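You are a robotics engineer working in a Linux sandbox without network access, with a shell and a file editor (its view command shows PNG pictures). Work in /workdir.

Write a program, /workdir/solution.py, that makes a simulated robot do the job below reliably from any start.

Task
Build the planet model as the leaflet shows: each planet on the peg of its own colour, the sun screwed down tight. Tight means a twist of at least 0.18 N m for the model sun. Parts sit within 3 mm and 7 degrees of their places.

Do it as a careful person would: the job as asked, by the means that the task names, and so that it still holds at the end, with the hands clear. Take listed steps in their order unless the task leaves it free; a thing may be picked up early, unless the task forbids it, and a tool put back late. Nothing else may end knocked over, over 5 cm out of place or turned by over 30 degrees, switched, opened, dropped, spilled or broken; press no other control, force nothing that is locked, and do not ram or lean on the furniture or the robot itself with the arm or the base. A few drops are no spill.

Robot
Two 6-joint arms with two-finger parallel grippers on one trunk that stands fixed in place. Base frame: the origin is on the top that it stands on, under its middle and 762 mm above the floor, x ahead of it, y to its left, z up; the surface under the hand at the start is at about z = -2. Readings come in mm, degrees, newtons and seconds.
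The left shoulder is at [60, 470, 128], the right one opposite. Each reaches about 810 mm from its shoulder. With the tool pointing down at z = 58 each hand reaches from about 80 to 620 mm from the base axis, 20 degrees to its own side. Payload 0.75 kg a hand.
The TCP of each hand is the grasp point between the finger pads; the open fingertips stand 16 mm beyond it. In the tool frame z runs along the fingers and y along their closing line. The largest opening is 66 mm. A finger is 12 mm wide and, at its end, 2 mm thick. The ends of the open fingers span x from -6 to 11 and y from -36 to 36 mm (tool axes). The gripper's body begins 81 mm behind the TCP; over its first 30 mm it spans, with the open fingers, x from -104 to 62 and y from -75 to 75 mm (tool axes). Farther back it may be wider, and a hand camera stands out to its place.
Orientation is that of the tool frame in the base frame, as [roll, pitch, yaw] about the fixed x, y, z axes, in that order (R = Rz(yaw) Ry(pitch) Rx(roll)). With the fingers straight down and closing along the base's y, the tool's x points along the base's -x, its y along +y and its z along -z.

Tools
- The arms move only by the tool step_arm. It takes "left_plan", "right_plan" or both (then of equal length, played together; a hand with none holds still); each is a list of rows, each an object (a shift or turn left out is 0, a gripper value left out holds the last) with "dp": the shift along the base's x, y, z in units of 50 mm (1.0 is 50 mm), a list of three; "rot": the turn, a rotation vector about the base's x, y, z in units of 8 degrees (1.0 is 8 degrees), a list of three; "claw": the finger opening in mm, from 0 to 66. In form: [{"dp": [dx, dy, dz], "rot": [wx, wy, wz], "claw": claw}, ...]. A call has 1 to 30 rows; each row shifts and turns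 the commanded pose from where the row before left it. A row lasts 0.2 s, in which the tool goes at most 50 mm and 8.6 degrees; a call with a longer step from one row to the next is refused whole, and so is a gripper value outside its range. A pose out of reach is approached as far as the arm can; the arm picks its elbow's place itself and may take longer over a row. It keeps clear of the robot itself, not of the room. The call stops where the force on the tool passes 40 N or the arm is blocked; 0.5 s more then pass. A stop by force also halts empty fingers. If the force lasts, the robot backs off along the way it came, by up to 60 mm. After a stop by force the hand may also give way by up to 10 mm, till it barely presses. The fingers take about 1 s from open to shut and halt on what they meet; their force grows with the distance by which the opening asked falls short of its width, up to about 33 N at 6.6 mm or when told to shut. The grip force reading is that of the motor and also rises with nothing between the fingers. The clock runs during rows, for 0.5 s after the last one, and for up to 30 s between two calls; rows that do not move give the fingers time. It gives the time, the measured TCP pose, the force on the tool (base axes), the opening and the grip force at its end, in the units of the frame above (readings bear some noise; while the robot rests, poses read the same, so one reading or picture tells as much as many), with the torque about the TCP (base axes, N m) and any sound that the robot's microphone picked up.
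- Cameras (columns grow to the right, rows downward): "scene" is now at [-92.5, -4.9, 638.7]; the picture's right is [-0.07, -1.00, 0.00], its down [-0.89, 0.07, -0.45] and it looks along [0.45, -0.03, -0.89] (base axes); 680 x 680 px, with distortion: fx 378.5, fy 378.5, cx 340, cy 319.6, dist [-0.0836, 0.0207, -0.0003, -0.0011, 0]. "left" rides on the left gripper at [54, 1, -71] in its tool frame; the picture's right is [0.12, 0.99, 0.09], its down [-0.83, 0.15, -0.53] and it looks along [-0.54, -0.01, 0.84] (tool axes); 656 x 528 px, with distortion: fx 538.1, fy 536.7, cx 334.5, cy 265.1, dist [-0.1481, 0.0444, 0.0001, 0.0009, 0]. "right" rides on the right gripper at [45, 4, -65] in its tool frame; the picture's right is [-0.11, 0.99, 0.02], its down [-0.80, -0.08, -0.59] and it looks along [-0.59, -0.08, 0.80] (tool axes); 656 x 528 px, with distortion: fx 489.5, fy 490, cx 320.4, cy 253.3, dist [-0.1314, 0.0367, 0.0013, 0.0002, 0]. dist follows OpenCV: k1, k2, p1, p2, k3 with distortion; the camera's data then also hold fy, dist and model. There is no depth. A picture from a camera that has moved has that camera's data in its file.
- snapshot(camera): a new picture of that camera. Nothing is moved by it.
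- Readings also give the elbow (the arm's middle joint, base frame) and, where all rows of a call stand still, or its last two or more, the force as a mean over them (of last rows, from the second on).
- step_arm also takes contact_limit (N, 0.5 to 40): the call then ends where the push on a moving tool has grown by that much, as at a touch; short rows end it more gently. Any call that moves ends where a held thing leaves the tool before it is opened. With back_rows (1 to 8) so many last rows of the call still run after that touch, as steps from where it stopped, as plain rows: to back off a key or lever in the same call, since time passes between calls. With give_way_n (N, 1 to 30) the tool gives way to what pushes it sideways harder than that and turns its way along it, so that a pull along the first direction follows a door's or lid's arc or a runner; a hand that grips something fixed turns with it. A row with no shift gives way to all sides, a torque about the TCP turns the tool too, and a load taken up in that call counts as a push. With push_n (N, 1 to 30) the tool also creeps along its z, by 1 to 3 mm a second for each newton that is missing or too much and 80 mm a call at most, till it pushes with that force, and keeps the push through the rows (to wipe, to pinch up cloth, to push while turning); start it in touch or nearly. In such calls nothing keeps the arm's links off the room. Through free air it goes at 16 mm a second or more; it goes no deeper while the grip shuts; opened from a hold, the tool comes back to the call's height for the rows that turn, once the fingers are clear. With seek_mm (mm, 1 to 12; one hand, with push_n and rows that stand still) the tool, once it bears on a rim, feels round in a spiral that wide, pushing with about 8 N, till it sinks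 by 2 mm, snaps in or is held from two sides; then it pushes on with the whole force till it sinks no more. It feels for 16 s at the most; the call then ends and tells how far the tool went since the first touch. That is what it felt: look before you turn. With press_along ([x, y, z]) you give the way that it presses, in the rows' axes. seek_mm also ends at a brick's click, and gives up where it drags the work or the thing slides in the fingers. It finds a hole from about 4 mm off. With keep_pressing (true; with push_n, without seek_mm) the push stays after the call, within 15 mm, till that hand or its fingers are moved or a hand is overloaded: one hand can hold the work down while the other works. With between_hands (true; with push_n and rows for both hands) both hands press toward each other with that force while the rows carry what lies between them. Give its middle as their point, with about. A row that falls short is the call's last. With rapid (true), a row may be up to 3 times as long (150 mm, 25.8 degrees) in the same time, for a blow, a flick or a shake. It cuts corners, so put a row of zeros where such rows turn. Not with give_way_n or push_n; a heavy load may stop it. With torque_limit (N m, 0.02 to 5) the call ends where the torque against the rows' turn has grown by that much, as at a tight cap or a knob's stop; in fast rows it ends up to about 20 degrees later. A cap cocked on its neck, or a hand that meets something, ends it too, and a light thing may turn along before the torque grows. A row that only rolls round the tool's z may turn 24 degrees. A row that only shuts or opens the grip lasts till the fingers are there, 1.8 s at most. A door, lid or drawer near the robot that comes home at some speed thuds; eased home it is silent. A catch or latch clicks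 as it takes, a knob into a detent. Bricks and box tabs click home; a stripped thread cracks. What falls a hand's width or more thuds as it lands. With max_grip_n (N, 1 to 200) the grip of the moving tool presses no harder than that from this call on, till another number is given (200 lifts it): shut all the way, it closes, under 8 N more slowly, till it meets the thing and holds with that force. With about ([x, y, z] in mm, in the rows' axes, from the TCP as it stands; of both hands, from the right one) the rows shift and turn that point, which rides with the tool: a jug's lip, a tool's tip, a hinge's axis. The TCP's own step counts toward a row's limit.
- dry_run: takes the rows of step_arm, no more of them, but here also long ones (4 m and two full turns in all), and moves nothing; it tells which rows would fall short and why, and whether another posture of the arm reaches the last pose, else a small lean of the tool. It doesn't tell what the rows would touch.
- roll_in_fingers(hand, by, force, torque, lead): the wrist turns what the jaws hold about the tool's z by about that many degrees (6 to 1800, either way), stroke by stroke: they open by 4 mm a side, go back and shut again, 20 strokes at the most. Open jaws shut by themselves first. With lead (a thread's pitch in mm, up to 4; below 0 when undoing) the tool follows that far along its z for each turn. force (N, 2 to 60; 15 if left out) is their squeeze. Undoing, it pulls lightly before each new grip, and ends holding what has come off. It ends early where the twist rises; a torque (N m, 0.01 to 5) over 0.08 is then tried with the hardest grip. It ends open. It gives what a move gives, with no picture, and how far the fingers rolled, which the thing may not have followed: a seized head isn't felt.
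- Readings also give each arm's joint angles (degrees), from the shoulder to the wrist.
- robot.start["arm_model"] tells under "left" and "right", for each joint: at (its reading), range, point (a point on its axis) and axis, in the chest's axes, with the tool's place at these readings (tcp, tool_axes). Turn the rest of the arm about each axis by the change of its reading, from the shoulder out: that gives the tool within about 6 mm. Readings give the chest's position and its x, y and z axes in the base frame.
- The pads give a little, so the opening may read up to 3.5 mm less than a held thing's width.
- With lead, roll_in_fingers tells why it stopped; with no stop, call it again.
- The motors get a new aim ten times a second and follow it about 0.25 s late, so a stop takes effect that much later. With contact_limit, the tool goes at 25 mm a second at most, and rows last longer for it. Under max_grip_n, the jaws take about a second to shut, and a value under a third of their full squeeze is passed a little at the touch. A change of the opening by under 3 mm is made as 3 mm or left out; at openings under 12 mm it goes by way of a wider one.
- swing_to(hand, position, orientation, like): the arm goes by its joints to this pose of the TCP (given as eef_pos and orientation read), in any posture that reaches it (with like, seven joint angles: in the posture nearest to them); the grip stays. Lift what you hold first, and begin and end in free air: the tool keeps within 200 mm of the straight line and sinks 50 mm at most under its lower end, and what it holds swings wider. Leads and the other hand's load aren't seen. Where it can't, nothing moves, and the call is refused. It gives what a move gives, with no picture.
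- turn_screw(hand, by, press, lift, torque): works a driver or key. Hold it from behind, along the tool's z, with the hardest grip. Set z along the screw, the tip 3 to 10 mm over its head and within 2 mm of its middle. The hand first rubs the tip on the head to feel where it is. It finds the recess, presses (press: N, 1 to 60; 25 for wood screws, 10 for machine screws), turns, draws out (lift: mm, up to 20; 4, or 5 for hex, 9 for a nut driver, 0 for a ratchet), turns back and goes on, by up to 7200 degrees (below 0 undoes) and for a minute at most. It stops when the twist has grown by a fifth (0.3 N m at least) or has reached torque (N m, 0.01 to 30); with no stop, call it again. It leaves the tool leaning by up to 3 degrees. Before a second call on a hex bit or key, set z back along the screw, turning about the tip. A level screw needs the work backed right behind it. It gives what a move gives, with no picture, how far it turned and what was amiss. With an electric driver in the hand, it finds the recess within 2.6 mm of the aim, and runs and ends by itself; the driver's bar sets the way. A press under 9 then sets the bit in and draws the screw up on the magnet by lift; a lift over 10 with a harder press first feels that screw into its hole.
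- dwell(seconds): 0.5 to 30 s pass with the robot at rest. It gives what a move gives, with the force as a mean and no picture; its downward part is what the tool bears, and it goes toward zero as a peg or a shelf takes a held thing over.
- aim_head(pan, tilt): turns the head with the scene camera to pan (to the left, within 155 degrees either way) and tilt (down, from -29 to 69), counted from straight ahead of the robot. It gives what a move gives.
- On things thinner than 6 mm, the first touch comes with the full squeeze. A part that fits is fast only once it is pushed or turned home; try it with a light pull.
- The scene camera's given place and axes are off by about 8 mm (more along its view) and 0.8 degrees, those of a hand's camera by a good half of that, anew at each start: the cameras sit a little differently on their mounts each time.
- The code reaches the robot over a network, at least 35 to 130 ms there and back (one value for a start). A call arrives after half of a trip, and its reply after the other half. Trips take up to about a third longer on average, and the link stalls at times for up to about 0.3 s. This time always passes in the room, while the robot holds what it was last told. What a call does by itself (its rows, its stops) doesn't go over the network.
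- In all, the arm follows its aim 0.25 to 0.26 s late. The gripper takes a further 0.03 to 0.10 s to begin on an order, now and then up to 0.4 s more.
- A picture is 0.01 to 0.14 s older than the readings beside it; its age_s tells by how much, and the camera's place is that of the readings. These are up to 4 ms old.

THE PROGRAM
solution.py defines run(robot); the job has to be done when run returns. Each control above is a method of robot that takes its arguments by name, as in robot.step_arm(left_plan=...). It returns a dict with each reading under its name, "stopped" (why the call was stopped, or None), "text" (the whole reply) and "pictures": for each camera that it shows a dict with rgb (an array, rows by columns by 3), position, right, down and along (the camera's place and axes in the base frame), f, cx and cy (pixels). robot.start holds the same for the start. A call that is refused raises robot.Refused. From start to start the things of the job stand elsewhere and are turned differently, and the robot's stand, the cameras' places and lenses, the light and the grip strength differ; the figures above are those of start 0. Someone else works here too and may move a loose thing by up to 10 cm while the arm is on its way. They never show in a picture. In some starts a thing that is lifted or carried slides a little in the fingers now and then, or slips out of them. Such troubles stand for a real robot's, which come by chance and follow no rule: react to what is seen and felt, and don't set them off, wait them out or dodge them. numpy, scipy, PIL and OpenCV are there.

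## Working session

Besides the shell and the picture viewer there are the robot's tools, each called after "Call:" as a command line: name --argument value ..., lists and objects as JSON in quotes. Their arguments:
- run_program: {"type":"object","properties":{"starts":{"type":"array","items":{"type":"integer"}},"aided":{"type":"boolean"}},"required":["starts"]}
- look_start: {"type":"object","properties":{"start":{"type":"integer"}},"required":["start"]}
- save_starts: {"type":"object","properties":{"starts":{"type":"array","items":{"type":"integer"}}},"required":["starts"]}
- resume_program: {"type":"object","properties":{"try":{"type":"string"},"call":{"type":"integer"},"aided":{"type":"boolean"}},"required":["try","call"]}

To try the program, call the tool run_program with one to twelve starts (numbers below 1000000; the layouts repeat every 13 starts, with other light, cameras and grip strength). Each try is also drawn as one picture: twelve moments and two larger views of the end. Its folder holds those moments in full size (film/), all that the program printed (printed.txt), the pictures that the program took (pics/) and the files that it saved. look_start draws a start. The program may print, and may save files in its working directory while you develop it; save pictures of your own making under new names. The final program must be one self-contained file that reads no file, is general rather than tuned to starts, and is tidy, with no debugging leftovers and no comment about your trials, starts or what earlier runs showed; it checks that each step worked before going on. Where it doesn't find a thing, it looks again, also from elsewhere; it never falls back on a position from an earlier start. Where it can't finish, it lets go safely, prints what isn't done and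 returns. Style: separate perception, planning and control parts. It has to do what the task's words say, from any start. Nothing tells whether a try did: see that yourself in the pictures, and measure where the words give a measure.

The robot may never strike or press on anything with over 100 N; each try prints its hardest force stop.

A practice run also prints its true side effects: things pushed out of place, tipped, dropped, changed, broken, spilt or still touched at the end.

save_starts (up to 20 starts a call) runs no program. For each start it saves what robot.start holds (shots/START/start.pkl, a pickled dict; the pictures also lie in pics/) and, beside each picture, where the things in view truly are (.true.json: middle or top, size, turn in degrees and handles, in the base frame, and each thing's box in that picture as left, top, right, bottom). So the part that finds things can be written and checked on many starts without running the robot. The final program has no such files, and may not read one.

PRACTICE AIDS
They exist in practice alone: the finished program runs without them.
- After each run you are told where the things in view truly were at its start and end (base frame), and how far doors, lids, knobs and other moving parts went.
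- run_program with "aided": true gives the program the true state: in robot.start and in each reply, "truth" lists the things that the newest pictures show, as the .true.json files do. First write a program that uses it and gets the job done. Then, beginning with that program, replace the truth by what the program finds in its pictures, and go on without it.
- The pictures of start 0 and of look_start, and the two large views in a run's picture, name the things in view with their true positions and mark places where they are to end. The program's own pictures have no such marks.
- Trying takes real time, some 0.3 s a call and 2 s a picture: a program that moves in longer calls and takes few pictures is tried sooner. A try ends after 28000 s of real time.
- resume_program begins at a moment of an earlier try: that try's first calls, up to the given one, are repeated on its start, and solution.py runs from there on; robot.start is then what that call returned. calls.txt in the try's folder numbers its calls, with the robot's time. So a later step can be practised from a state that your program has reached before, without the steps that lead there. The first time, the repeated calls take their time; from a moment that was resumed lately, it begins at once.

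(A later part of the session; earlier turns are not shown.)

```bash
cd /workdir; cat dev/src/c_wfind.py dev/src/c_xbench.py
```

```text
# ---- Finding things whose place is not known -----------------------------------------

def likeness(tint, name):
    """How like a thing's colour the tints are, from 0 to 1. Glare and shade change a tint's strength."""
    own = np.array(TINTS[name])
    nearest = np.clip(tint @ own / (own @ own), 0.65, 1.4)[..., None] * own
    return np.exp(-(np.linalg.norm(tint - nearest, axis=-1) / (0.1 + 0.25 * np.linalg.norm(own))) ** 2)


def tint_at(view, points):
    pixels = view.project(points)
    pixels = pixels[view.shows(pixels)]
    return np.median(view.sample(view.tint, pixels[None])[0], axis=0) if len(pixels) else np.full(2, 9.0)


def round_about(count):
    return np.exp(2j * np.pi * np.arange(count) / count)


def rectangle(width, length):
    """Points on a rectangle and their normals, as complex numbers."""
    run = np.linspace(-0.45, 0.45, int(min(length, 60)))
    points = np.r_[width / 2 + 1j * length * run, width * run + 0.5j * length]
    normals = np.repeat([1, 1j], len(run))
    return np.r_[points, -points], np.r_[normals, -normals]


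def stencil_mean(image, offsets, weights=1.0):
    """For each pixel, the weighted mean of an image at the given offsets (column + 1j * row) from it."""
    half = int(np.abs(offsets).max()) + 1
    kernel = np.zeros((2 * half + 1, 2 * half + 1), np.float32)
    np.add.at(kernel, tuple(np.round([offsets.imag, offsets.real]).astype(int) + half), weights / len(offsets))
    return cv2.filter2D(np.float32(image), -1, kernel, borderType=cv2.BORDER_CONSTANT)


def outline_scores(edges, offsets, normals):
    """For each pixel, how well an outline round it lies on edges, up to 1."""
    return sum(stencil_mean(edges[..., k], offsets, doubled(normals)[:, k]) for k in (0, 1))


def peaks(scores, count, least):
    """The row and column of the highest local maxima."""
    rows, columns = np.nonzero((scores >= cv2.dilate(scores, np.ones((9, 9)))) & (scores > least))
    order = np.argsort(-scores[rows, columns])[:count]
    return list(zip(rows[order], columns[order]))


class Plane:
    """A square patch of a level plane onto which pictures are laid: x runs along its rows, y down its columns."""

    def __init__(self, centre, half, step):
        x, y = np.meshgrid(*[np.arange(-half, half + step, step)] * 2)
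        self.points = np.dstack([x, y, 0 * x]) + centre
        self.step = step

    def lay(self, view, image):
        """A view's image on the plane, and where the view shows the plane."""
        pixels = view.project(self.points.reshape(-1, 3))
        size = self.points.shape[:2]
        return view.sample(image, pixels.reshape(*size, 2)), view.shows(pixels).reshape(size)

    def colour_map(self, views, name):
        laid = [self.lay(view, view.tint) for view in views]
        return sum(likeness(tint, name) * seen for tint, seen in laid) / np.maximum(sum(seen for _, seen in laid), 1)


def spot_base(view, table):
    """The rough position of the bare base, a blue disc in front of the robot, or None."""
    plane = Plane([240, -40, table + 14], 330, 3)
    blue = plane.colour_map([view], 'base')
    inside = np.outer([30, 45, 58, 66], round_about(40)).ravel()
    scores = stencil_mean(blue, inside / plane.step) - 2 * stencil_mean(blue, 86 * round_about(60) / plane.step)
    return next((plane.points[peak] - 14 * UP for peak in peaks(scores * (plane.points[..., 0] < 480), 1, 0.3)), None)


def spot_rim(view, base, former):
    """The former pose of the base, shifted to where the view shows a circle as wide as its rim, or None."""
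    rim = base.shape[0]
    plane = Plane(former[:3, 3] + 2 * rim.half * UP, 230, 1.2)
    features, seen = plane.lay(view, view.features)
    normals = round_about(180)
    scores = outline_scores(edge_field(features) * seen[..., None], rim.radius / plane.step * normals, normals)
    scores *= stencil_mean(plane.colour_map([view], 'base'), 0.85 * rim.radius / plane.step * normals) > 0.08
    return next((pose(plane.points[peak] - 2 * rim.half * UP, former[:3, :3]) for peak in peaks(scores, 1, 0.15)), None)


def spot_tray(views, guess, reach, turn, growth):
    """The tray whose lilac rim the views show, or None; it is within so many mm, degrees and mm of the guess."""
    plane = Plane(guess.place[:3, 3] + (guess.height - 2) * UP, reach + 190, 2)
    lilac = plane.colour_map(views, 'tray')
    ridges = cv2.GaussianBlur(lilac, (0, 0), 1.5) - cv2.GaussianBlur(lilac, (0, 0), 6)
    near = np.linalg.norm((plane.points - guess.place[:3, 3])[..., :2], axis=2) <= reach
    best, found = 0.04, None
    for degrees, more in grid((-turn, turn, max(turn + 1, 9)), (-growth, growth, growth // 3 * 2 + 1)):
        tray = Tray(pose(rot=rot_z(yaw_of(guess.place) + np.radians(degrees))), guess.length + more, guess.height)
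        rim = rectangle(tray.width, tray.length)[0] * np.exp(1j * yaw_of(tray.place))
        scores = stencil_mean(ridges, rim / plane.step) * near
        for peak in peaks(scores, 1, best):
            tray.place[:3, 3] = *plane.points[peak][:2], guess.place[2, 3]
            best, found = scores[peak], tray
    return found


def flat_edges(view, height):
    """A plane that fills the view, and the edges on it."""
    plane = Plane(view.on_plane(view.matrix[:2, 2], height)[0], 240, 0.8)
    features, seen = plane.lay(view, view.features)
    return plane, edge_field(features) * seen[..., None]


def fit_arm(view, part, T, others, slope):
    """Fits an arm whose hub is about in place and which may lie slope degrees out of level."""
    if slope:
        twists = turns_about(UP, 9, 1)[:, None] + turns_about(T[:3, 1], slope, 2)
        T = best_twist(view, part.shape, T, twists.reshape(-1, 6), others)
    T = best_twist(view, part.shape, T, turns_about(UP, 6), others)
    T = fit_shape(view, part.shape, T, trust(8, (6, 6, 4)), others, 9.0).pose
    return fit_shape(view, part.shape, T, trust(8, (6, 6, 4)), others)


def ends_agree(view, part, T):
    """Whether the colours of an arm's two pegs suit this pose better than the one half a turn round."""
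    tints = []
    for boss in part.shape[3::2]:
        rim = 0.75 * boss.radius * round_about(16)
        tints.append(tint_at(view, carry(T, boss.centre + np.c_[rim.real, rim.imag, np.full(16, boss.half)])))
    own = np.array([TINTS[planet] for planet in ARMS[part.name][:2]])
    return np.max(tints) < 9 and (tints[0] - tints[1]) @ (own[0] - own[1]) > 0


def spot_arms(view, parts, table, others):
    """The fits of those of the orbit arms that the view shows whole. An arm is told by its square hub."""
    top = parts[0].shape[0].half[2] * 2
    plane, edges = flat_edges(view, table + 10 + top)
    side = parts[0].width / plane.step
    offsets, normals = map(np.concatenate, zip(rectangle(side, side), rectangle(0.36 * side, 0.36 * side)))
    turns = round_about(60)[:15]
    scores = np.array([outline_scores(edges, offsets * turn, normals * turn) for turn in turns])
    found = {}
    for part in parts:
        colour = stencil_mean(plane.colour_map([view], part.name), 0.37 * side * round_about(24))
        fits = []
        for row, column in peaks(scores.max(axis=0) * colour, 3, 0.1):
            for quarter in range(4):
                yaw = np.angle(turns[scores[:, row, column].argmax()]) - part.hub_turn + quarter * np.pi / 2
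                T = pose(plane.points[row, column] - top * UP, rot_z(yaw))
                fits += [fit_arm(view, part, T, others, slope) for slope in (0, 26)]
        fits = [fit for fit in fits if fit.holds(0.48, 150) and ends_agree(view, part, fit.pose)]
        if fits:
            found[part.name] = max(fits, key=lambda fit: fit.support)
    return found


def spot_ring(view, parts, table, others):
    """The fit of the ring if the view shows it."""
    part, = parts
    plane, edges = flat_edges(view, table + 15)
    normals = round_about(90)
    scores = np.minimum(*(outline_scores(edges, solid.radius / plane.step * normals, normals) for solid in part.shape))
    fits = [fit_shape(view, part.shape, pose(plane.points[peak] - 6 * UP), trust(10, 5), others)
            for peak in peaks(scores, 4, 0.12)]
    band = 0.4 * part.width * round_about(24)
    fits = [fit for fit in fits if fit.holds(0.65, 110) and abs(fit.pose[2, 3] - table - 15) < 25
            and likeness(tint_at(view, carry(fit.pose, np.c_[band.real, band.imag, np.full(24, 6)])), 'ring') > 0.2]
    return {part.name: max(fits, key=lambda fit: fit.support)} if fits else {}


def ball_tint(view, centre, radius):
    disc = np.outer([0.3, 0.55, 0.7, 0.82], round_about(12)).ravel() * radius
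    return tint_at(view, centre + np.c_[disc.real, disc.imag] @ view.camera[:3, :2].T)


def round_things(view):
    """The outermost circles in the view, each as the fit of a ball with a radius of 10 mm."""
    normals, edges = round_about(120), view.edges * view.free[..., None]
    circles = []
    for radius in 11 * 1.05 ** np.arange(40):
        scores = outline_scores(edges, radius * normals, normals)
        circles += [(scores[peak], radius, np.array(peak[::-1], float)) for peak in peaks(scores, 12, 0.28)]
    fits, taken = [], []
    for _, radius, pixel in sorted(circles, key=lambda circle: -circle[0] * circle[1] ** 0.7):
        if any(np.linalg.norm(pixel - other) < max(radius, size) for other, size in taken):
            continue
        rays = view.rays([pixel, pixel + [radius, 0], pixel - [radius, 0]])
        centre = view.eye + rays[0] * 20 / np.linalg.norm(rays[1] - rays[2])
        fit = fit_shape(view, [Ball(10)], pose(centre), trust(20, 1), first_reach=2.5)
        if fit.holds(0.45, 55):
            fits.append(fit)
            taken.append((pixel, radius))
    return fits


def spot_balls(view, parts, table, others):
    """The rough fits of those balls of sun and planets that the view shows. They are told by size and colour."""
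    known = [solid for solid in others if 5 < getattr(solid.solid, 'radius', 0) < 30]
    options = []
    for index, fit in enumerate(round_things(view)):
        sight = fit.pose[:3, 3] - view.eye
        if hidden_by(known, view.eye, view.eye + 900 * unit([sight]), 0.0).any():
            continue
        tint = ball_tint(view, fit.pose[:3, 3], 10)
        for part in parts:
            heights = view.eye[2] + sight[2] / 10 * np.array([part.width / 2, part.shape[0].radius])
            standing = table + Tray.FLOOR + part.foot
            seen = np.clip(standing, *np.sort(heights))
            height = np.clip(seen, table + part.shape[0].radius, standing + 5)
            merit = fit.support * likeness(tint, part.name) * np.exp(-((seen - height) / 22) ** 2)
            height = np.average([height, standing], weights=[1, ((view.eye[2] - table) / 180) ** 4])
            centre = view.eye + sight * (height - view.eye[2]) / sight[2]
            options.append((merit, index, part.name, Fit(pose(centre), merit, fit.count)))
    found, used = {}, set()
    for merit, index, name, fit in sorted(options, key=lambda option: -option[0]):
        if merit > 0.22 and index not in used:
            used.add(index)
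            found.setdefault(name, fit)
    return found


SPOTTERS = {'arm': spot_arms, 'ring': spot_ring, 'globe': spot_balls}


def lie_of(part, sightings, others):
    """The fit of a globe that may stand or lie, from views paired with its ball's rough centre in each."""
    rays = [unit(centre - view.eye) for view, centre in sightings]
    weights = [np.eye(3) - 0.97 * np.outer(ray, ray) for ray in rays]
    middle = np.linalg.solve(sum(weights), sum(w @ centre for w, (_, centre) in zip(weights, sightings)))
    turns = [np.eye(3)] + [part.lying(azimuth) @ rot_y(-further) for azimuth in np.angle(round_about(24))
                           for further in np.radians([0, 25, 50])]

    def fits(turn):
        return [fit_shape(view, part.shape, pose(view.eye + ray * (ray @ (middle - view.eye)), turn),
                          trust(3, 6 if turn[2, 2] < 1 else 2), others, 7.0) for ray, (view, _) in zip(rays, sightings)]

    return max(max(map(fits, turns), key=lambda group: sum(map(Fit.merit, group))), key=Fit.merit)


# ---- Keeping track of things whose place is known ------------------------------------

class Bench:
    """What is known of where things are."""

    def __init__(self):
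        self.kit = Kit(0.97)
        self.table = 0.0
        self.base = None
        self.trays = {}
        self.loose = {}         # the poses of the parts that lie about
        self.mounted = {}       # the poses of the mounted parts on their carriers

    def pose_of(self, name):
        if name in self.mounted:
            return self.pose_of(self.kit.parts[name].carrier) @ self.mounted[name]
        return self.base if name == 'base' else self.loose[name]

    def seat_of(self, part):
        return self.pose_of(part.carrier) @ part.seat

    def shape_of(self, names, frame=np.eye(4)):
        """The named parts as one shape in the given frame."""
        return [solid for name in names
                for solid in placed(self.kit.parts[name].shape, inverse(frame) @ self.pose_of(name))]

    def solids(self, but=None):
        """The trays and all parts but one."""
        walls = [wall for tray in self.trays.values() for wall in tray.walls]
        names = () if self.base is None else ('base', *self.mounted, *self.loose)
        return walls + self.shape_of(name for name in names if name != but)

    def off_seat(self, part):
        """A loose part's pose against its seat."""
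        return inverse(self.seat_of(part)) @ self.loose[part.name]

    def is_on_seat(self, part):
        """Whether a loose part is as far down on its seat as it goes without screwing."""
        if part.name not in self.loose:
            return False
        off = self.off_seat(part)
        return np.linalg.norm(off[:2, 3]) < 3 + part.thread and off[2, 3] < 2.4 + part.thread and tilt_of(off) < 6

    def book(self, part):
        """Takes a loose part as mounted from now on."""
        self.mounted[part.name] = part.seat @ pose(rot=rot_z(yaw_of(self.off_seat(part))))
        del self.loose[part.name]

    def level_base(self):
        """Drops what former views have added to the base's height and tilt."""
        self.base = levelled(raised(self.base, self.table - self.base[2, 3]))

    def _with_model_at(self, view, start, prior, covers):
        """The fit of the model about a pose of its base, with the poses of the mounted parts that go with it."""
        trial = copy.copy(self)
        trial.base, trial.mounted = start, dict(self.mounted)
        trial._track_arms(view, covers, 1.0)
        shape = trial.shape_of(['base', *trial.mounted], start)
        fit = fit_shape(view, shape, start, prior, covers + self.shape_of(self.loose), 8.0)
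        trial.base = fit.pose
        trial._track_arms(view, covers, 0.3)
        note('model', view, shape, fit, self.base)
        return fit, trial.mounted

    def _load_of(self, arm):
        """The names of an arm and of the planets on it."""
        return [arm] + [name for name in self.mounted if self.kit.parts[name].carrier == arm]

    def _track_arms(self, view, covers, doubt):
        """The arms have some play on the post."""
        for name in [name for name in ARMS if name in self.mounted]:
            part, load = self.kit.parts[name], self._load_of(name)
            shape = self.shape_of(load, self.pose_of(name))
            others = covers + self.shape_of(other for other in ['base', *self.mounted] if other not in load)
            T = best_twist(view, shape, self.seat_of(part), turns_about(UP, 10), others)
            fit = fit_shape(view, shape, T, trust(doubt, (0.3, 0.3, 3)), others)
            if fit.holds(0.5, 50):
                self.mounted[name] = pose(part.seat[:3, 3], rot_z(yaw_of(inverse(self.base) @ fit.pose)))

    def _turned_like_arms(self, view, base, covers):
        """A pose of the base, turned so that the mounted arms lie on most edges."""
        total = np.zeros(360)
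        for name in [name for name in ARMS if name in self.mounted]:
            shape, seat = self.shape_of(self._load_of(name), self.pose_of(name)), self.kit.parts[name].seat
            scores = np.concatenate([twist_scores(view, shape, base @ pose(rot=rot_z(np.radians(yaw))) @ seat,
                                                  turns_about(UP, 7, 1), covers) for yaw in range(7, 360, 15)])
            total += np.max([np.roll(scores, play) - 0.002 * play ** 2 for play in range(-6, 7)], axis=0)
        return base @ pose(rot=rot_z(np.radians(total.argmax())))

    def find_model(self, view):
        """Finds the model wherever it stands in the view."""
        self.level_base()
        start, covers = self.base, self.shape_of(self.loose)
        if self.mounted:
            base = self.kit.parts['base']
            start = spot_rim(view, base, self.base)
            if start is None:
                return False
            start = fit_shape(view, base.shape[:2], start, trust((5, 5, 1), 0.2), covers, 8.0).pose
            start = self._turned_like_arms(view, levelled(start), covers)
        return self._settle_model(view, start, [], 6 if self.mounted else np.inf)

    def track_model(self, view, covers, reach):
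        """Corrects the poses of the base and its arms; False if the model is not within reach mm of its place."""
        shape = self.shape_of(['base', *self.mounted], self.base)
        shifts = level_shifts(view, self.base, reach)
        return self._settle_model(view, best_twist(view, shape, self.base, shifts, covers + self.shape_of(self.loose)),
                                  covers, reach + 2)

    def _settle_model(self, view, start, covers, reach):
        """Fits the model about a pose, or where the base's stars put it if that is within reach mm of there."""
        stars = locate_by_stars(view, self.kit, start, (1.5, 0.005))
        if stars and stars[1] >= 6 + len(self.mounted) // 2 and np.linalg.norm((stars[0] - start)[:3, 3]) < reach:
            start, prior = stars[0], trust(0.4, (0.2, 0.2, 0.05))
        elif np.isinf(reach):
            return False
        else:
            prior = trust((3, 3, 1.5), (0.3, 0.3, 0.2))
        fit, mounted = self._with_model_at(view, start, prior, covers)
        dbg('   model', show(fit.pose), stars and stars[1])
        if fit.holds(0.45, 70):
            self.base, self.mounted = fit.pose, mounted
        return fit.holds(0.45, 70)

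    def track_seat(self, view, part, covers):
        """A part's seat, measured on its carrier if the view shows enough of that."""
        if part.carrier == 'base':
            return self.seat_of(part)
        carrier, start = self.kit.parts[part.carrier], self.pose_of(part.carrier)
        prior = trust(0.4, (0.4, 0.4, 2)) if carrier.kind == 'arm' else trust((2, 2, 0.7), 0.3)
        fit = fit_shape(view, carrier.shape, start, prior, covers + self.solids(carrier.name), 9.0)
        note('carrier', view, carrier.shape, fit, start)
        return (fit.pose if fit.holds(0.5, 35) else start) @ part.seat

    def track_loose(self, view, part, reach):
        """Corrects a loose part's pose; False if it is not within reach mm of it, or lies differently."""
        at, others = self.loose[part.name], self.solids(part.name)
        T = best_twist(view, part.shape, at, level_shifts(view, at, reach), others)
        if part.kind == 'arm':
            T = best_twist(view, part.shape, T, turns_about(UP, 4), others)
        standing = part.kind == 'globe' and tilt_of(at) < 3
        fit = fit_shape(view, part.shape, T, trust((8, 8, 5), 0.5 if standing else 2), others, 8.0)
        note('loose ' + part.name, view, part.shape, fit, at)
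        if not fit.holds(0.5):
            return False
        if part.kind == 'globe':
            stem = fit_shape(view, part.shape[1:2], fit.pose, trust(0.3, 1), others + placed(part.shape[::2], fit.pose))
            colour = likeness(ball_tint(view, fit.pose[:3, 3], part.shape[0].radius), part.name)
            dbg('   stem', round(stem.support, 2), stem.count, 'colour', round(colour, 2))
            if colour < 0.1 or (stem.count >= 12 and stem.support < 0.35):
                return False
        self.loose[part.name] = fit.pose
        return True

    def fit_on_seat(self, view, part):
        """The fit of a part on its seat or anywhere on the way down to it."""
        seat, others = self.seat_of(part), self.solids(part.name)
        twists = np.outer(np.arange(0, part.travel + 3, 0.5), np.r_[UP, 0, 0, 0])
        if part.kind == 'arm':
            twists = (twists[::2, None] + turns_about(UP, 6, 1)).reshape(-1, 6)
        start = best_twist(view, part.shape, seat, twists, others)
        fit = fit_shape(view, part.shape, start, trust((0.5, 0.5, 5), 3), others, 7.0)
        note('on seat ' + part.name, view, part.shape, fit, seat)
        return fit


def fit_in_fingers(view, part, held):
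    """The fit of a part that is held about so in the tool; it may have slid and swung between the pads."""
    start, axes = view.tool @ held, view.tool[:3, :3]
    prior = trust((2, 1, 2), (1.5, 1, 3), axes)
    slides = grid((-8, 8, 33), (-0.6, 0.6, 3), (-6, 12, 37)) @ np.c_[axes.T, np.zeros((3, 3))]
    fits = [fit_shape(view, part.shape, start, prior, first_reach=9.0)]
    for swing in np.radians([0, -7, 7, -14, 14, -22, 22, -30, 30]):
        if any(fit.holds(0.58 if swing else 0.8) for fit in fits):
            break
        T = best_twist(view, part.shape, nudged(start, np.r_[0, 0, 0, axes[:, 1] * swing]), slides)
        fits.append(fit_shape(view, part.shape, fit_shape(view, part.shape, T, prior, first_reach=14.0).pose, prior))
    fit = max(fits, key=lambda fit: fit.support * min(fit.count, 60))
    if part.kind == 'globe':
        swung = [nudged(fit.pose, twist) for twist in turns_about(axes[:, 1], 24, 6)]
        other = max((fit_shape(view, part.shape, T, prior, first_reach=7.0) for T in swung), key=Fit.merit)
        fit = other if other.merit() > fit.merit() + 8 else fit
    note('held ' + part.name, view, part.shape, fit, start, len(fits))
    return fit
```

```bash
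cd /workdir; cat dev/src/d_plan.py dev/src/e_hand.py
```

```text
# ======================================================================================
# Planning
# ======================================================================================

HAND_BODY = np.vstack([grid((34, 66, 4), (-18, 18, 4), (-81, -54, 3)),
                       grid((-30, 40, 5), (-75, 75, 11), (-105, -81, 2)),
                       grid((-104, -30, 6), (-30, 30, 5), (-105, -81, 2)),
                       grid((-35, 35, 3), (-35, 35, 3), (-230, -130, 4))])
FAR_EDGE = 480.0                    # beyond this x the bench is taken up by other people's things
MODEL_YAW = np.radians(-135)        # turned so, the model lets the left hand hold each arm square to its hub


def own_body(hand):
    """The trunk and the shoulder of a hand's arm."""
    shoulder = placed([Drum(0, 62, 0, 200), Drum(0, 100, 0, 70)], pose(hand.chain.shoulder * [1, 1, 0]))
    return [Drum(0, 45, 0, 700), Drum(0, 62, 0, 20)] + shoulder


def finger_points(opening):
    """Points on the fingers, in the tool's axes."""
    mix = np.array([[1, 0, 0, 0], [0, 1, 0, 0], [0, 0, 1, 0], [0, 0, 0, 1], [.5, 0, .5, 0], [0, .5, 0, .5]])
    depths = FINGER_TIP - 88 * np.linspace(0, 1, 14) ** 1.4
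    return np.vstack([mix @ finger_section(z, side, opening) for z in depths for side in (-1, 1)])


def opening_for(part):
    return min(part.width + 16, 66)


def awkwardness(hand, tool, opening, rise, solids, bench):
    """How unfit a tool pose is for work: infinite where the hand can't be there and rise mm above."""
    q = hand.calibration.readings_for(tool, 4)
    if q is None or not hand.reaches(raised(tool, rise), 4):
        return np.inf
    body = carry(tool, HAND_BODY)
    points = np.vstack([body, carry(tool, finger_points(opening))])
    points = np.vstack([points, points + 15 * UP])
    gaps = np.array([body[:, 2].min() - bench.table - 5] + [solid.distance(points).min() for solid in solids])
    stretch = np.linalg.norm(tool[:3, 3] + rise * UP - tool[:3, 2] * Chain.HAND - hand.chain.shoulder)
    tray = bench.trays[hand.side]
    beyond_tray = body[:, 0].max() - tray.place[0, 3] - tray.width / 2 - 10
    excess = [*(7 - gaps) / 2, (stretch - 555) / 20, (stretch - 586) / 4, beyond_tray / 25, (q[2] - 2.6) / 0.08,
              abs(q[3]) / 0.9, (0.6 - q[4]) / 0.2, abs(q[5]) / 2.5, (abs(q[5]) - 2.75) / 0.08]
    return np.sum(np.maximum(excess, 0) ** 2)


def foot_in_sight(hand, part, held):
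    """The share of the rim at a held globe's foot that the hand's camera sees well."""
    rim = part.shape[1].radius * round_about(48)
    points = carry(held, np.c_[rim.real, rim.imag, np.full(48, -part.foot)])
    camera, solids = hand.camera(), placed(part.shape, held)
    hidden = hidden_by(solids[::2], camera.eye, points, 1.0) | hidden_by(solids[1:2], camera.eye, points, -0.1)
    return np.mean(camera.frames(camera.project(points), 10) & ~hidden)


def globe_grips(part, at):
    """Tool poses that take a globe by its ball, each after its penalty."""
    tilt = np.radians(tilt_of(at))
    lying = tilt > 0.4
    room = max(part.width / 2, part.foot * np.cos(tilt) + part.shape[1].radius * np.sin(tilt)) - 1.2
    first = np.degrees(np.arctan2(at[1, 2], at[0, 2])) if lying else 0
    pitches = (-44, -38, -30, -20, 0, 20, 38) if lying else (6, 12, 17, 22, 28, 35, 44)
    for heading, pitch in itertools.product(first + np.arange(0, 360, 15), pitches):
        rot, penalty = tool_rot(heading, pitch), (pitch / (40 if lying else 25)) ** 2
        tool = pose(at[:3, 3] - rot @ [4.5, 0, 3.0], rot)
        below = at[2, 3] - carry(tool, finger_section(FINGER_TIP, 1, 0))[:, 2].min()
        back = (UP - rot[:, 2]) / (1 - rot[2, 2])
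        askew = abs(rot[:, 1] @ at[:3, 2])
        if askew < 0.7:
            yield penalty + 4 * askew, shifted(tool, back * max(below - room, 0))
            if lying:
                yield penalty + 4 * askew + 5, shifted(tool, back * (below - 5))


def flat_grips(part, at):
    """Tool poses that take an arm by its hub, the base by its post or the ring by its rim, each after its penalty."""
    pitches = {0: 0, 10: 0.2, 20: 0.8, 30: 2, 40: 5, -12: 1, -22: 2.5}
    for heading, pitch in itertools.product(range(0, 360, 15 if part.kind == 'ring' else 90), pitches):
        over_bar = part.kind == 'arm' and bool(part.hub_turn or heading % 180)
        tip = 6.8 if over_bar else {'arm': 2.5, 'base': 36.0, 'ring': -1.0}[part.kind]
        rot = tool_rot(heading + np.degrees(part.hub_turn), pitch)
        lean = np.sin(np.radians(pitch))
        yield (pitches[pitch] + 2 * over_bar,
               at @ pose((tip + 5 * abs(lean)) * UP - rot @ [3.5 + 3 * lean, 0, FINGER_TIP], rot))


@dataclass
class Goal:
    pose: np.ndarray
    final: bool             # the part's seat, as against a resting place on the way to it
    penalty: float = 0.0


@dataclass
class Transfer:
    cost: float
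    hand: object = None
    grip: np.ndarray = None         # the tool's pose when it takes the part
    release: np.ndarray = None      # and when it sets it down
    goal: Goal = None


def resting_places(hand, part, bench):
    """Goals on the free table beside the trunk, where a globe can be stood up or laid in a handier way."""
    spots = grid((95, 55, 3), (200, 260, 3), (bench.table, bench.table, 1)) * [1, np.sign(hand.chain.shoulder[1]), 1]
    spot = max(spots, key=lambda spot: min(gap_to(bench.solids(part.name), spot[None]), 65))
    goals = [Goal(pose(spot + part.foot * UP), False, 14.0)]
    if part.kind == 'globe':
        goals += [Goal(pose(spot + part.width / 2 * UP, part.lying(azimuth)), False, 28.0) for azimuth in (-0.4, 0.4)]
    return goals


def release_for(hand, part, held, goal, bench):
    """The least awkward tool pose that sets a part, held so, down at a goal; it is given after its cost."""
    solids = near(bench.solids(part.name) + own_body(hand), goal.pose)
    spins = np.angle(round_about(24)) if part.kind in ('globe', 'ring') or not goal.final else [0]
    tools = [goal.pose @ pose(rot=rot_z(spin)) @ inverse(held) for spin in spins]
    costs = [awkwardness(hand, tool, part.width + 8, part.travel + 14, solids, bench) for tool in tools]
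    blind = 0
    if part.kind == 'globe' and goal.final:
        blind = 25 * max(0.3 - foot_in_sight(hand, part, held), 0) + 40 * (held[0, 2] > 0.1 or abs(held[1, 2]) > 0.3)
    return min(costs) + goal.penalty + blind, tools[np.argmin(costs)]


def near(solids, place):
    """Those of the solids that a hand at work at this place might touch."""
    return [solid for solid in solids if solid.distance(place[None, :3, 3] + 60 * UP)[0] < 230]


def plan_transfer(hand, part, goals, bench, failed=()):
    """The least awkward way for a hand to take a part to one of the goals, unlike the grips that have failed."""
    at = bench.pose_of(part.name)
    globe = part.kind == 'globe'
    solids = near(bench.solids(part.name) + own_body(hand), at) + (placed(part.shape[1:2], at) if globe else [])
    grips = [(penalty + awkwardness(hand, tool, opening_for(part), 40, solids, bench)
              + 3 * sum(np.linalg.norm(twist_between(tool, other) / np.repeat([30, 0.5], 3)) < 1 for other in failed),
              tool) for penalty, tool in (globe_grips if globe else flat_grips)(part, at)]
    best, releases = Transfer(np.inf), {}
    for (cost, grip), goal in itertools.product(sorted(grips, key=lambda grip: grip[0]), goals):
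        if cost + goal.penalty >= best.cost:
            continue
        held = inverse(grip) @ at
        if part.kind in ('globe', 'ring'):
            held = held @ pose(rot=rot_z(np.arctan2(-held[1, 0], held[1, 1])))
        key = (id(goal), *np.round(held[:3, :3], 2).ravel(), *np.round(held[:3, 3]))
        if key not in releases:
            releases[key] = release_for(hand, part, held, goal, bench)
        more, release = releases[key]
        if np.isfinite(more):
            more += 0.3 * abs(hand.joints_for(grip)[5] - hand.joints_for(release)[5])
        if cost + more < best.cost:
            best = Transfer(cost + more, hand, grip, release, goal)
    return best


def vantage(hand, release, bench):
    """A pose near that of release from which the camera sees the seat and much of the model past the held part."""
    part, camera = hand.part, hand.camera(hand.opening)
    model, seat = bench.shape_of(['base', *bench.mounted]), bench.seat_of(part)
    tip = carry(seat, (part.travel - part.foot - 8) * UP)
    load = placed(part.shape, hand.held)
    local = np.vstack([HAND_BODY, finger_points(hand.opening), carry(hand.held, part.surface)])
    back = unit(release[:3, 0] * [1, 1, 0])

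    def merit(offset):
        tool = shifted(release, offset @ [back, np.cross(UP, back), UP] + part.travel * UP)
        if not hand.reaches(tool, 4):
            return -np.inf
        points = carry(tool, visible_outline(camera, model, inverse(tool), load)[0])
        close = np.sum(np.linalg.norm(points - tip, axis=1) < 22)
        cramped = max(10 - gap_to(model + own_body(hand), carry(tool, local)), 0)
        return min(close / 15, 5) + min(len(points) / 80, 5) - np.linalg.norm(offset) / 25 - cramped

    best = max(grid((-15, 45, 5), (-28, 28, 3), (14, 38, 2)), key=merit)
    return shifted(release, best @ [back, np.cross(UP, back), UP] + part.travel * UP)


def building_site(hands, bench):
    """A pose for the base that both hands reach well and where neither it nor its lowest arm meets a tray."""
    base, arm = bench.kit.parts['base'], bench.kit.parts[LEAFLET_ORDER[0]]
    points = np.vstack([base.surface, carry(arm.seat, arm.surface)])
    solids = bench.solids('base')

    def cost(T):
        far = max(np.linalg.norm((T[:3, 3] - hand.chain.shoulder)[:2]) for hand in hands)
        excess = [(far - 490) / 30, (230 - np.linalg.norm(T[:2, 3])) / 15, (17 - gap_to(solids, carry(T, points))) / 3]
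        return np.sum(np.maximum(excess, 0) ** 2)

    sites = grid((170, 280, 23), (-140, 40, 37), (bench.table, bench.table, 1))
    return min((pose(site, rot_z(MODEL_YAW)) for site in sites), key=cost)


def stand_off(hand, tool, height):
    """A reachable pose above and behind the given one, from which the camera still looks at the same spot."""
    back = tool[:3, :3] @ (hand.calibration.mount[:3, 3] - [4, 0, 14])
    aside = unit(back * [1, 1, 0]) * min(np.linalg.norm(back[:2]) / max(back[2], 1), 0.6)
    poses = [shifted(tool, height * share * (UP + slant * aside)) for share in (1, 0.7, 0.4) for slant in (1, 0.5, 0)]
    return next((T for T in poses if hand.reaches(T) and gap_to(own_body(hand), carry(T, HAND_BODY)) > 5), tool)


def aimed_at(hand, target, heading, pitch, roll, distance):
    """A reachable pose from which the camera sees the target, or None; heading counts from the arm's direction."""
    away = target - hand.chain.shoulder
    mount = hand.calibration.mount
    for k in range(16):
        rot = tool_rot(np.degrees(np.arctan2(away[1], away[0])) + heading * max(1 - k / 14, 0), pitch + 3 * k, roll)
        tool = pose(target - rot @ (mount[:3, 2] * distance + mount[:3, 3]) - rot[:, 0] * [15, 15, 0], rot)
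        tool[2, 3] = max(tool[2, 3], 110)
        body = carry(tool, HAND_BODY)
        if hand.reaches(tool, 12) and gap_to(own_body(hand), body) > 10 and body[:, 0].max() < FAR_EDGE:
            return tool
    return None


def lifted_clear(hand, q, solids, floor, margin):
    """The posture q with the shoulder turned back till hand and load are above floor and margin mm off the solids."""
    local = np.vstack([HAND_BODY, finger_points(hand.opening),
                       carry(hand.held, hand.part.surface) if hand.part else finger_points(66 - hand.opening / 2)])
    for _ in range(20):
        tool = hand.calibration.tool(q)
        points = carry(tool, local)
        lack = max(floor - points[:, 2].min(), margin - gap_to(solids, points))
        if lack <= 0:
            break
        q = q - np.eye(6)[1] * (lack + 4) / np.linalg.norm((tool[:3, 3] - hand.chain.shoulder)[:2])
    return q


def route(hand, goal, bench):
    """Joint readings along a way to the posture goal that rises, swings evenly over all that is known and sinks."""
    knots = np.linspace(hand.q, goal, 15)
    solids = bench.solids()
    floor = bench.table + (40 if hand.part else 90)
    lifts = np.array([q[1] - lifted_clear(hand, q, solids, floor, 18)[1] for q in knots])
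    knots[:, 1] -= np.maximum.reduce([lifts, np.r_[lifts[1:], 0], np.r_[0, lifts[:-1]]])
    knots = np.vstack([hand.q, knots, goal])
    twists = np.array([twist_between(*pair) for pair in itertools.pairwise(map(hand.chain.forward, knots))])
    rows = np.maximum(np.linalg.norm(twists[:, :3] * [1, 1, 1.4], axis=1) / 34,
                      np.linalg.norm(twists[:, 3:], axis=1) / 0.125)
    way = np.r_[0, np.cumsum(rows + 1e-6)]
    speeds = np.r_[0.4, np.ones(int(way[-1])), 0.6, 0.25]
    stops = np.cumsum(speeds) / speeds.sum() * way[-1]
    return list(np.array([np.interp(stops, way, joint) for joint in knots.T]).T)


# ======================================================================================
# Control
# ======================================================================================

class Trouble(Exception):
    """A step did not work out."""


class Hand:
    """One arm with its gripper and camera. Poses given to it and by it are true ones, as far as calibrated.

    A joint moves only once its motor's aim leads it by more than its friction allows. The hand keeps track of
    the aim and adds the needed lead to each move.
    """

    FRICTION = np.radians([0.155, 0.28, 0.43, 0.14, 0.19, 0.12])
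    FRICTION_PER_LOAD = np.radians([0, 0.074, 0, 0, 0, 0])
    DROOP_PER_LOAD = np.radians([0, 0.15, 0.12, 0, 0, 0])

    def __init__(self, robot, side):
        self.robot, self.side = robot, side
        self.chain = Chain(robot.start['arm_model'][side], robot.start['chest position'])
        self.part = self.held = None        # what the hand holds, and its pose in the tool
        self._read(robot.start)
        self.aim = self.q
        self.pressing = 0.0                 # how far below the tool its command lies while something bears it
        self.picture = robot.start['pictures'].get(side) or robot.snapshot(camera=side)['pictures'][side]
        self.calibration = Calibration(self.chain, inverse(self.chain.forward(self.q)) @ stated_pose(self.picture))

    def _read(self, reply):
        stated = pose(reply[self.side + '_eef_pos'],
                      Rotation.from_euler('xyz', reply[self.side + '_orientation'], degrees=True).as_matrix())
        q = np.radians(np.delete(reply[self.side + '_joint angles'], 2))
        noise = np.r_[0.1, 0.1, 0.1, np.radians([0.05, 0.05, 0.05])]
        rates = np.vstack([self.chain.jacobian(q, stated[:3, 3]) / noise[:, None], np.eye(6) / np.radians(0.04)])
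        miss = np.r_[twist_between(self.chain.forward(q), stated) / noise, np.zeros(6)]
        self.q = q + np.linalg.lstsq(rates, miss, rcond=None)[0]
        self.opening = reply[self.side + '_gripper_width']
        self.lift = reply.get(self.side + '_mean force', reply[self.side + '_force'])[2]
        self.twist = -stated[:3, 2] @ reply[self.side + '_ft_torque']

    @property
    def tool(self):
        return self.calibration.tool(self.q)

    @property
    def load(self):
        """The solids of what the hand holds."""
        return placed(self.part.shape, self.tool @ self.held) if self.part else []

    def camera(self, opening=None):
        """The hand's camera in the tool's axes, with the fingers in its picture if their opening is given."""
        return Camera(self.picture, self.calibration.mount, None if opening is None else pose(), opening)

    def look(self):
        picture = self.robot.snapshot(camera=self.side)['pictures'][self.side]
        return View(picture, self.calibration.camera(self.q), self.tool, self.opening)

    def reaches(self, tool, spare=3.0):
        return self.calibration.readings_for(tool, spare) is not None

    def joints_for(self, tool):
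        q = self.calibration.readings_for(tool, 1.5)
        if q is None:
            raise Trouble(f'the {self.side} hand cannot reach {np.round(tool[:3, 3])}')
        return q

    def _friction(self, q):
        return self.FRICTION + self.FRICTION_PER_LOAD * np.abs(self.chain.gravity(q))

    def _droop(self, q):
        return self.DROOP_PER_LOAD * self.chain.gravity(q)

    def _step(self, rows, expected_stop=None, **options):
        """Plays rows and says whether all were played; any stop but the expected kind is trouble."""
        for first in range(0, len(rows), 30):
            try:
                reply = self.robot.step_arm(**{self.side + '_plan': rows[first:first + 30]}, **options)
            except self.robot.Refused as refusal:
                raise Trouble(f'a move of the {self.side} hand was refused: {refusal}') from None
            self._read(reply)
            if reply['stopped']:
                self.aim = self.q + self._droop(self.q)
                if expected_stop and expected_stop in reply['stopped']:
                    return False
                raise Trouble(reply['stopped'])
        return True

    def follow(self, path, claw=None, free=True):
        """Runs through a list of joint readings, one row each; free says that nothing will hold the tool back."""
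        aims, anchor, expected, way = [self.aim], self.q, self.q, np.zeros(6)
        for q in path:
            moving = np.abs(q - anchor) > np.radians(0.08)
            way = np.where(moving, np.sign(q - anchor), way)
            anchor = np.where(moving, q, anchor)
            friction = self._friction(q)
            aims.append(q + way * friction)
            expected = np.clip(expected, aims[-1] - friction, aims[-1] + friction)
        rows = []
        for a, b in itertools.pairwise(self.chain.forward(q - self._droop(q)) for q in aims):
            twist = twist_between(a, b) / np.repeat([50.0, np.radians(8)], 3)
            count = int(max(np.linalg.norm(twist[:3]), np.linalg.norm(twist[3:]))) + 1
            rows += [{'dp': list(twist[:3] / count), 'rot': list(twist[3:] / count)} for _ in range(count)]
        if claw is not None:
            rows[0]['claw'] = float(claw)
        self.pressing = 0.0
        self._step(rows + [{}])
        surprise = (self.q - expected) * free
        self.aim = aims[-1] + surprise - 0.5 * np.clip(surprise, -0.007, 0.007)
        if np.abs(surprise).max() > np.radians(4):
            self.aim = self.q + self._droop(self.q)
            raise Trouble(f'the {self.side} hand fell short of its goal')

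    def slide(self, *goals, step=15.0, free=True):
        """Goes straight to one pose after the other, by step mm or a third as many degrees a row."""
        path = []
        for start, goal in itertools.pairwise([self.tool, *goals]):
            twist = twist_between(start, goal)
            count = int(max(np.linalg.norm(twist[:3]), 3 * np.degrees(np.linalg.norm(twist[3:]))) / step) + 1
            path += [self.joints_for(nudged(start, twist * k / count)) for k in range(1, count + 1)]
        self.follow(path, free=free)

    def nudge(self, *shifts, point=(0, 0, 0)):
        """Shifts a point that rides with the tool by rows that do not turn, which is the arm's finest move."""
        q, friction, stated = self.q, self._friction(self.q), self.chain.forward(self.q)
        per_mm = np.linalg.inv(self.chain.jacobian(q, stated[:3, 3]))[:, :3]
        rates = self.chain.jacobian(q, carry(stated, point))[:3]

        def outcome(aim):
            return rates @ (0.98 * (np.clip(q, aim - friction, aim + friction) - q) + 0.02 * (aim - self.aim))

        rows, aim, wanted = [], self.aim, outcome(self.aim)
        for shift in shifts:
            wanted = wanted + shift
            order = least_squares(lambda x: np.r_[(outcome(aim + per_mm @ x) - wanted) * [1, 1, 0.5],
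                                                  0.04 * (x - shift)], shift).x
            aim = aim + per_mm @ order
            count = int(np.linalg.norm(order) / 4) + 1
            rows += [{'dp': list(order / 50 / count)}] * count
        self._step(rows + [{}] * 3)
        lag = (rates @ (self.q - q) - outcome(aim))[2]
        self.aim, self.pressing = aim, lag if lag + self.lift / 2 > 2.5 else 0.0
        if not self.pressing:
            moved = np.abs(self.q - q) > np.radians(0.15)
            ahead = np.where(moved & (len(shifts) == 1), np.sign(self.q - q), np.clip((aim - self.q) / friction, -1, 1))
            self.aim = self.q + ahead * friction

    def bring(self, point, target):
        """Nudges a point that rides with the tool to a target and gives how far it is then off to the side."""
        self.nudge(target - carry(self.tool, point), point=point)
        dbg('   bring', target - carry(self.tool, point))
        if self.lift > 8:
            raise Trouble(f'the {self.side} hand has met something')
        return np.linalg.norm((target - carry(self.tool, point))[:2])

    def lower(self, way, point=(0, 0, 0)):
        """Goes down till something bears the tool, which is expected after way mm; False if nothing does."""
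        floor = self.tool[2, 3] - way
        for _ in range(20):
            self.nudge(-np.clip(self.tool[2, 3] - self.pressing - floor + 2, 2, 6) * UP, point=point)
            dbg('   lower', round(self.tool[2, 3] - floor, 1), 'press', round(self.pressing, 1), self.lift)
            if self.pressing + self.lift / 2 > 5:
                return True
            if self.tool[2, 3] < floor - 3.5:
                break
        return False

    @property
    def roll_angle(self):
        """The last joint's angle in degrees, counted the way that a screw is tightened."""
        return np.degrees(self.chain.sense * self.q[5])

    def roll(self, degrees, step=22.0, **options):
        """Turns the last joint, step degrees a row; False if a limit on the torque ended that."""
        count = int(abs(degrees) / step) + 1
        axis = self.chain.forward(self.aim - self._droop(self.aim))[:3, 2]
        self.aim = self.aim + np.eye(6)[5] * self.chain.sense * np.radians(degrees)
        return self._step([{'rot': list(axis * degrees / count / 8)}] * count + [{}], 'torque', **options)

    def set_fingers(self, opening):
        self._step([{'claw': float(np.clip(opening, 0, 66))}, {}, {}])
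```

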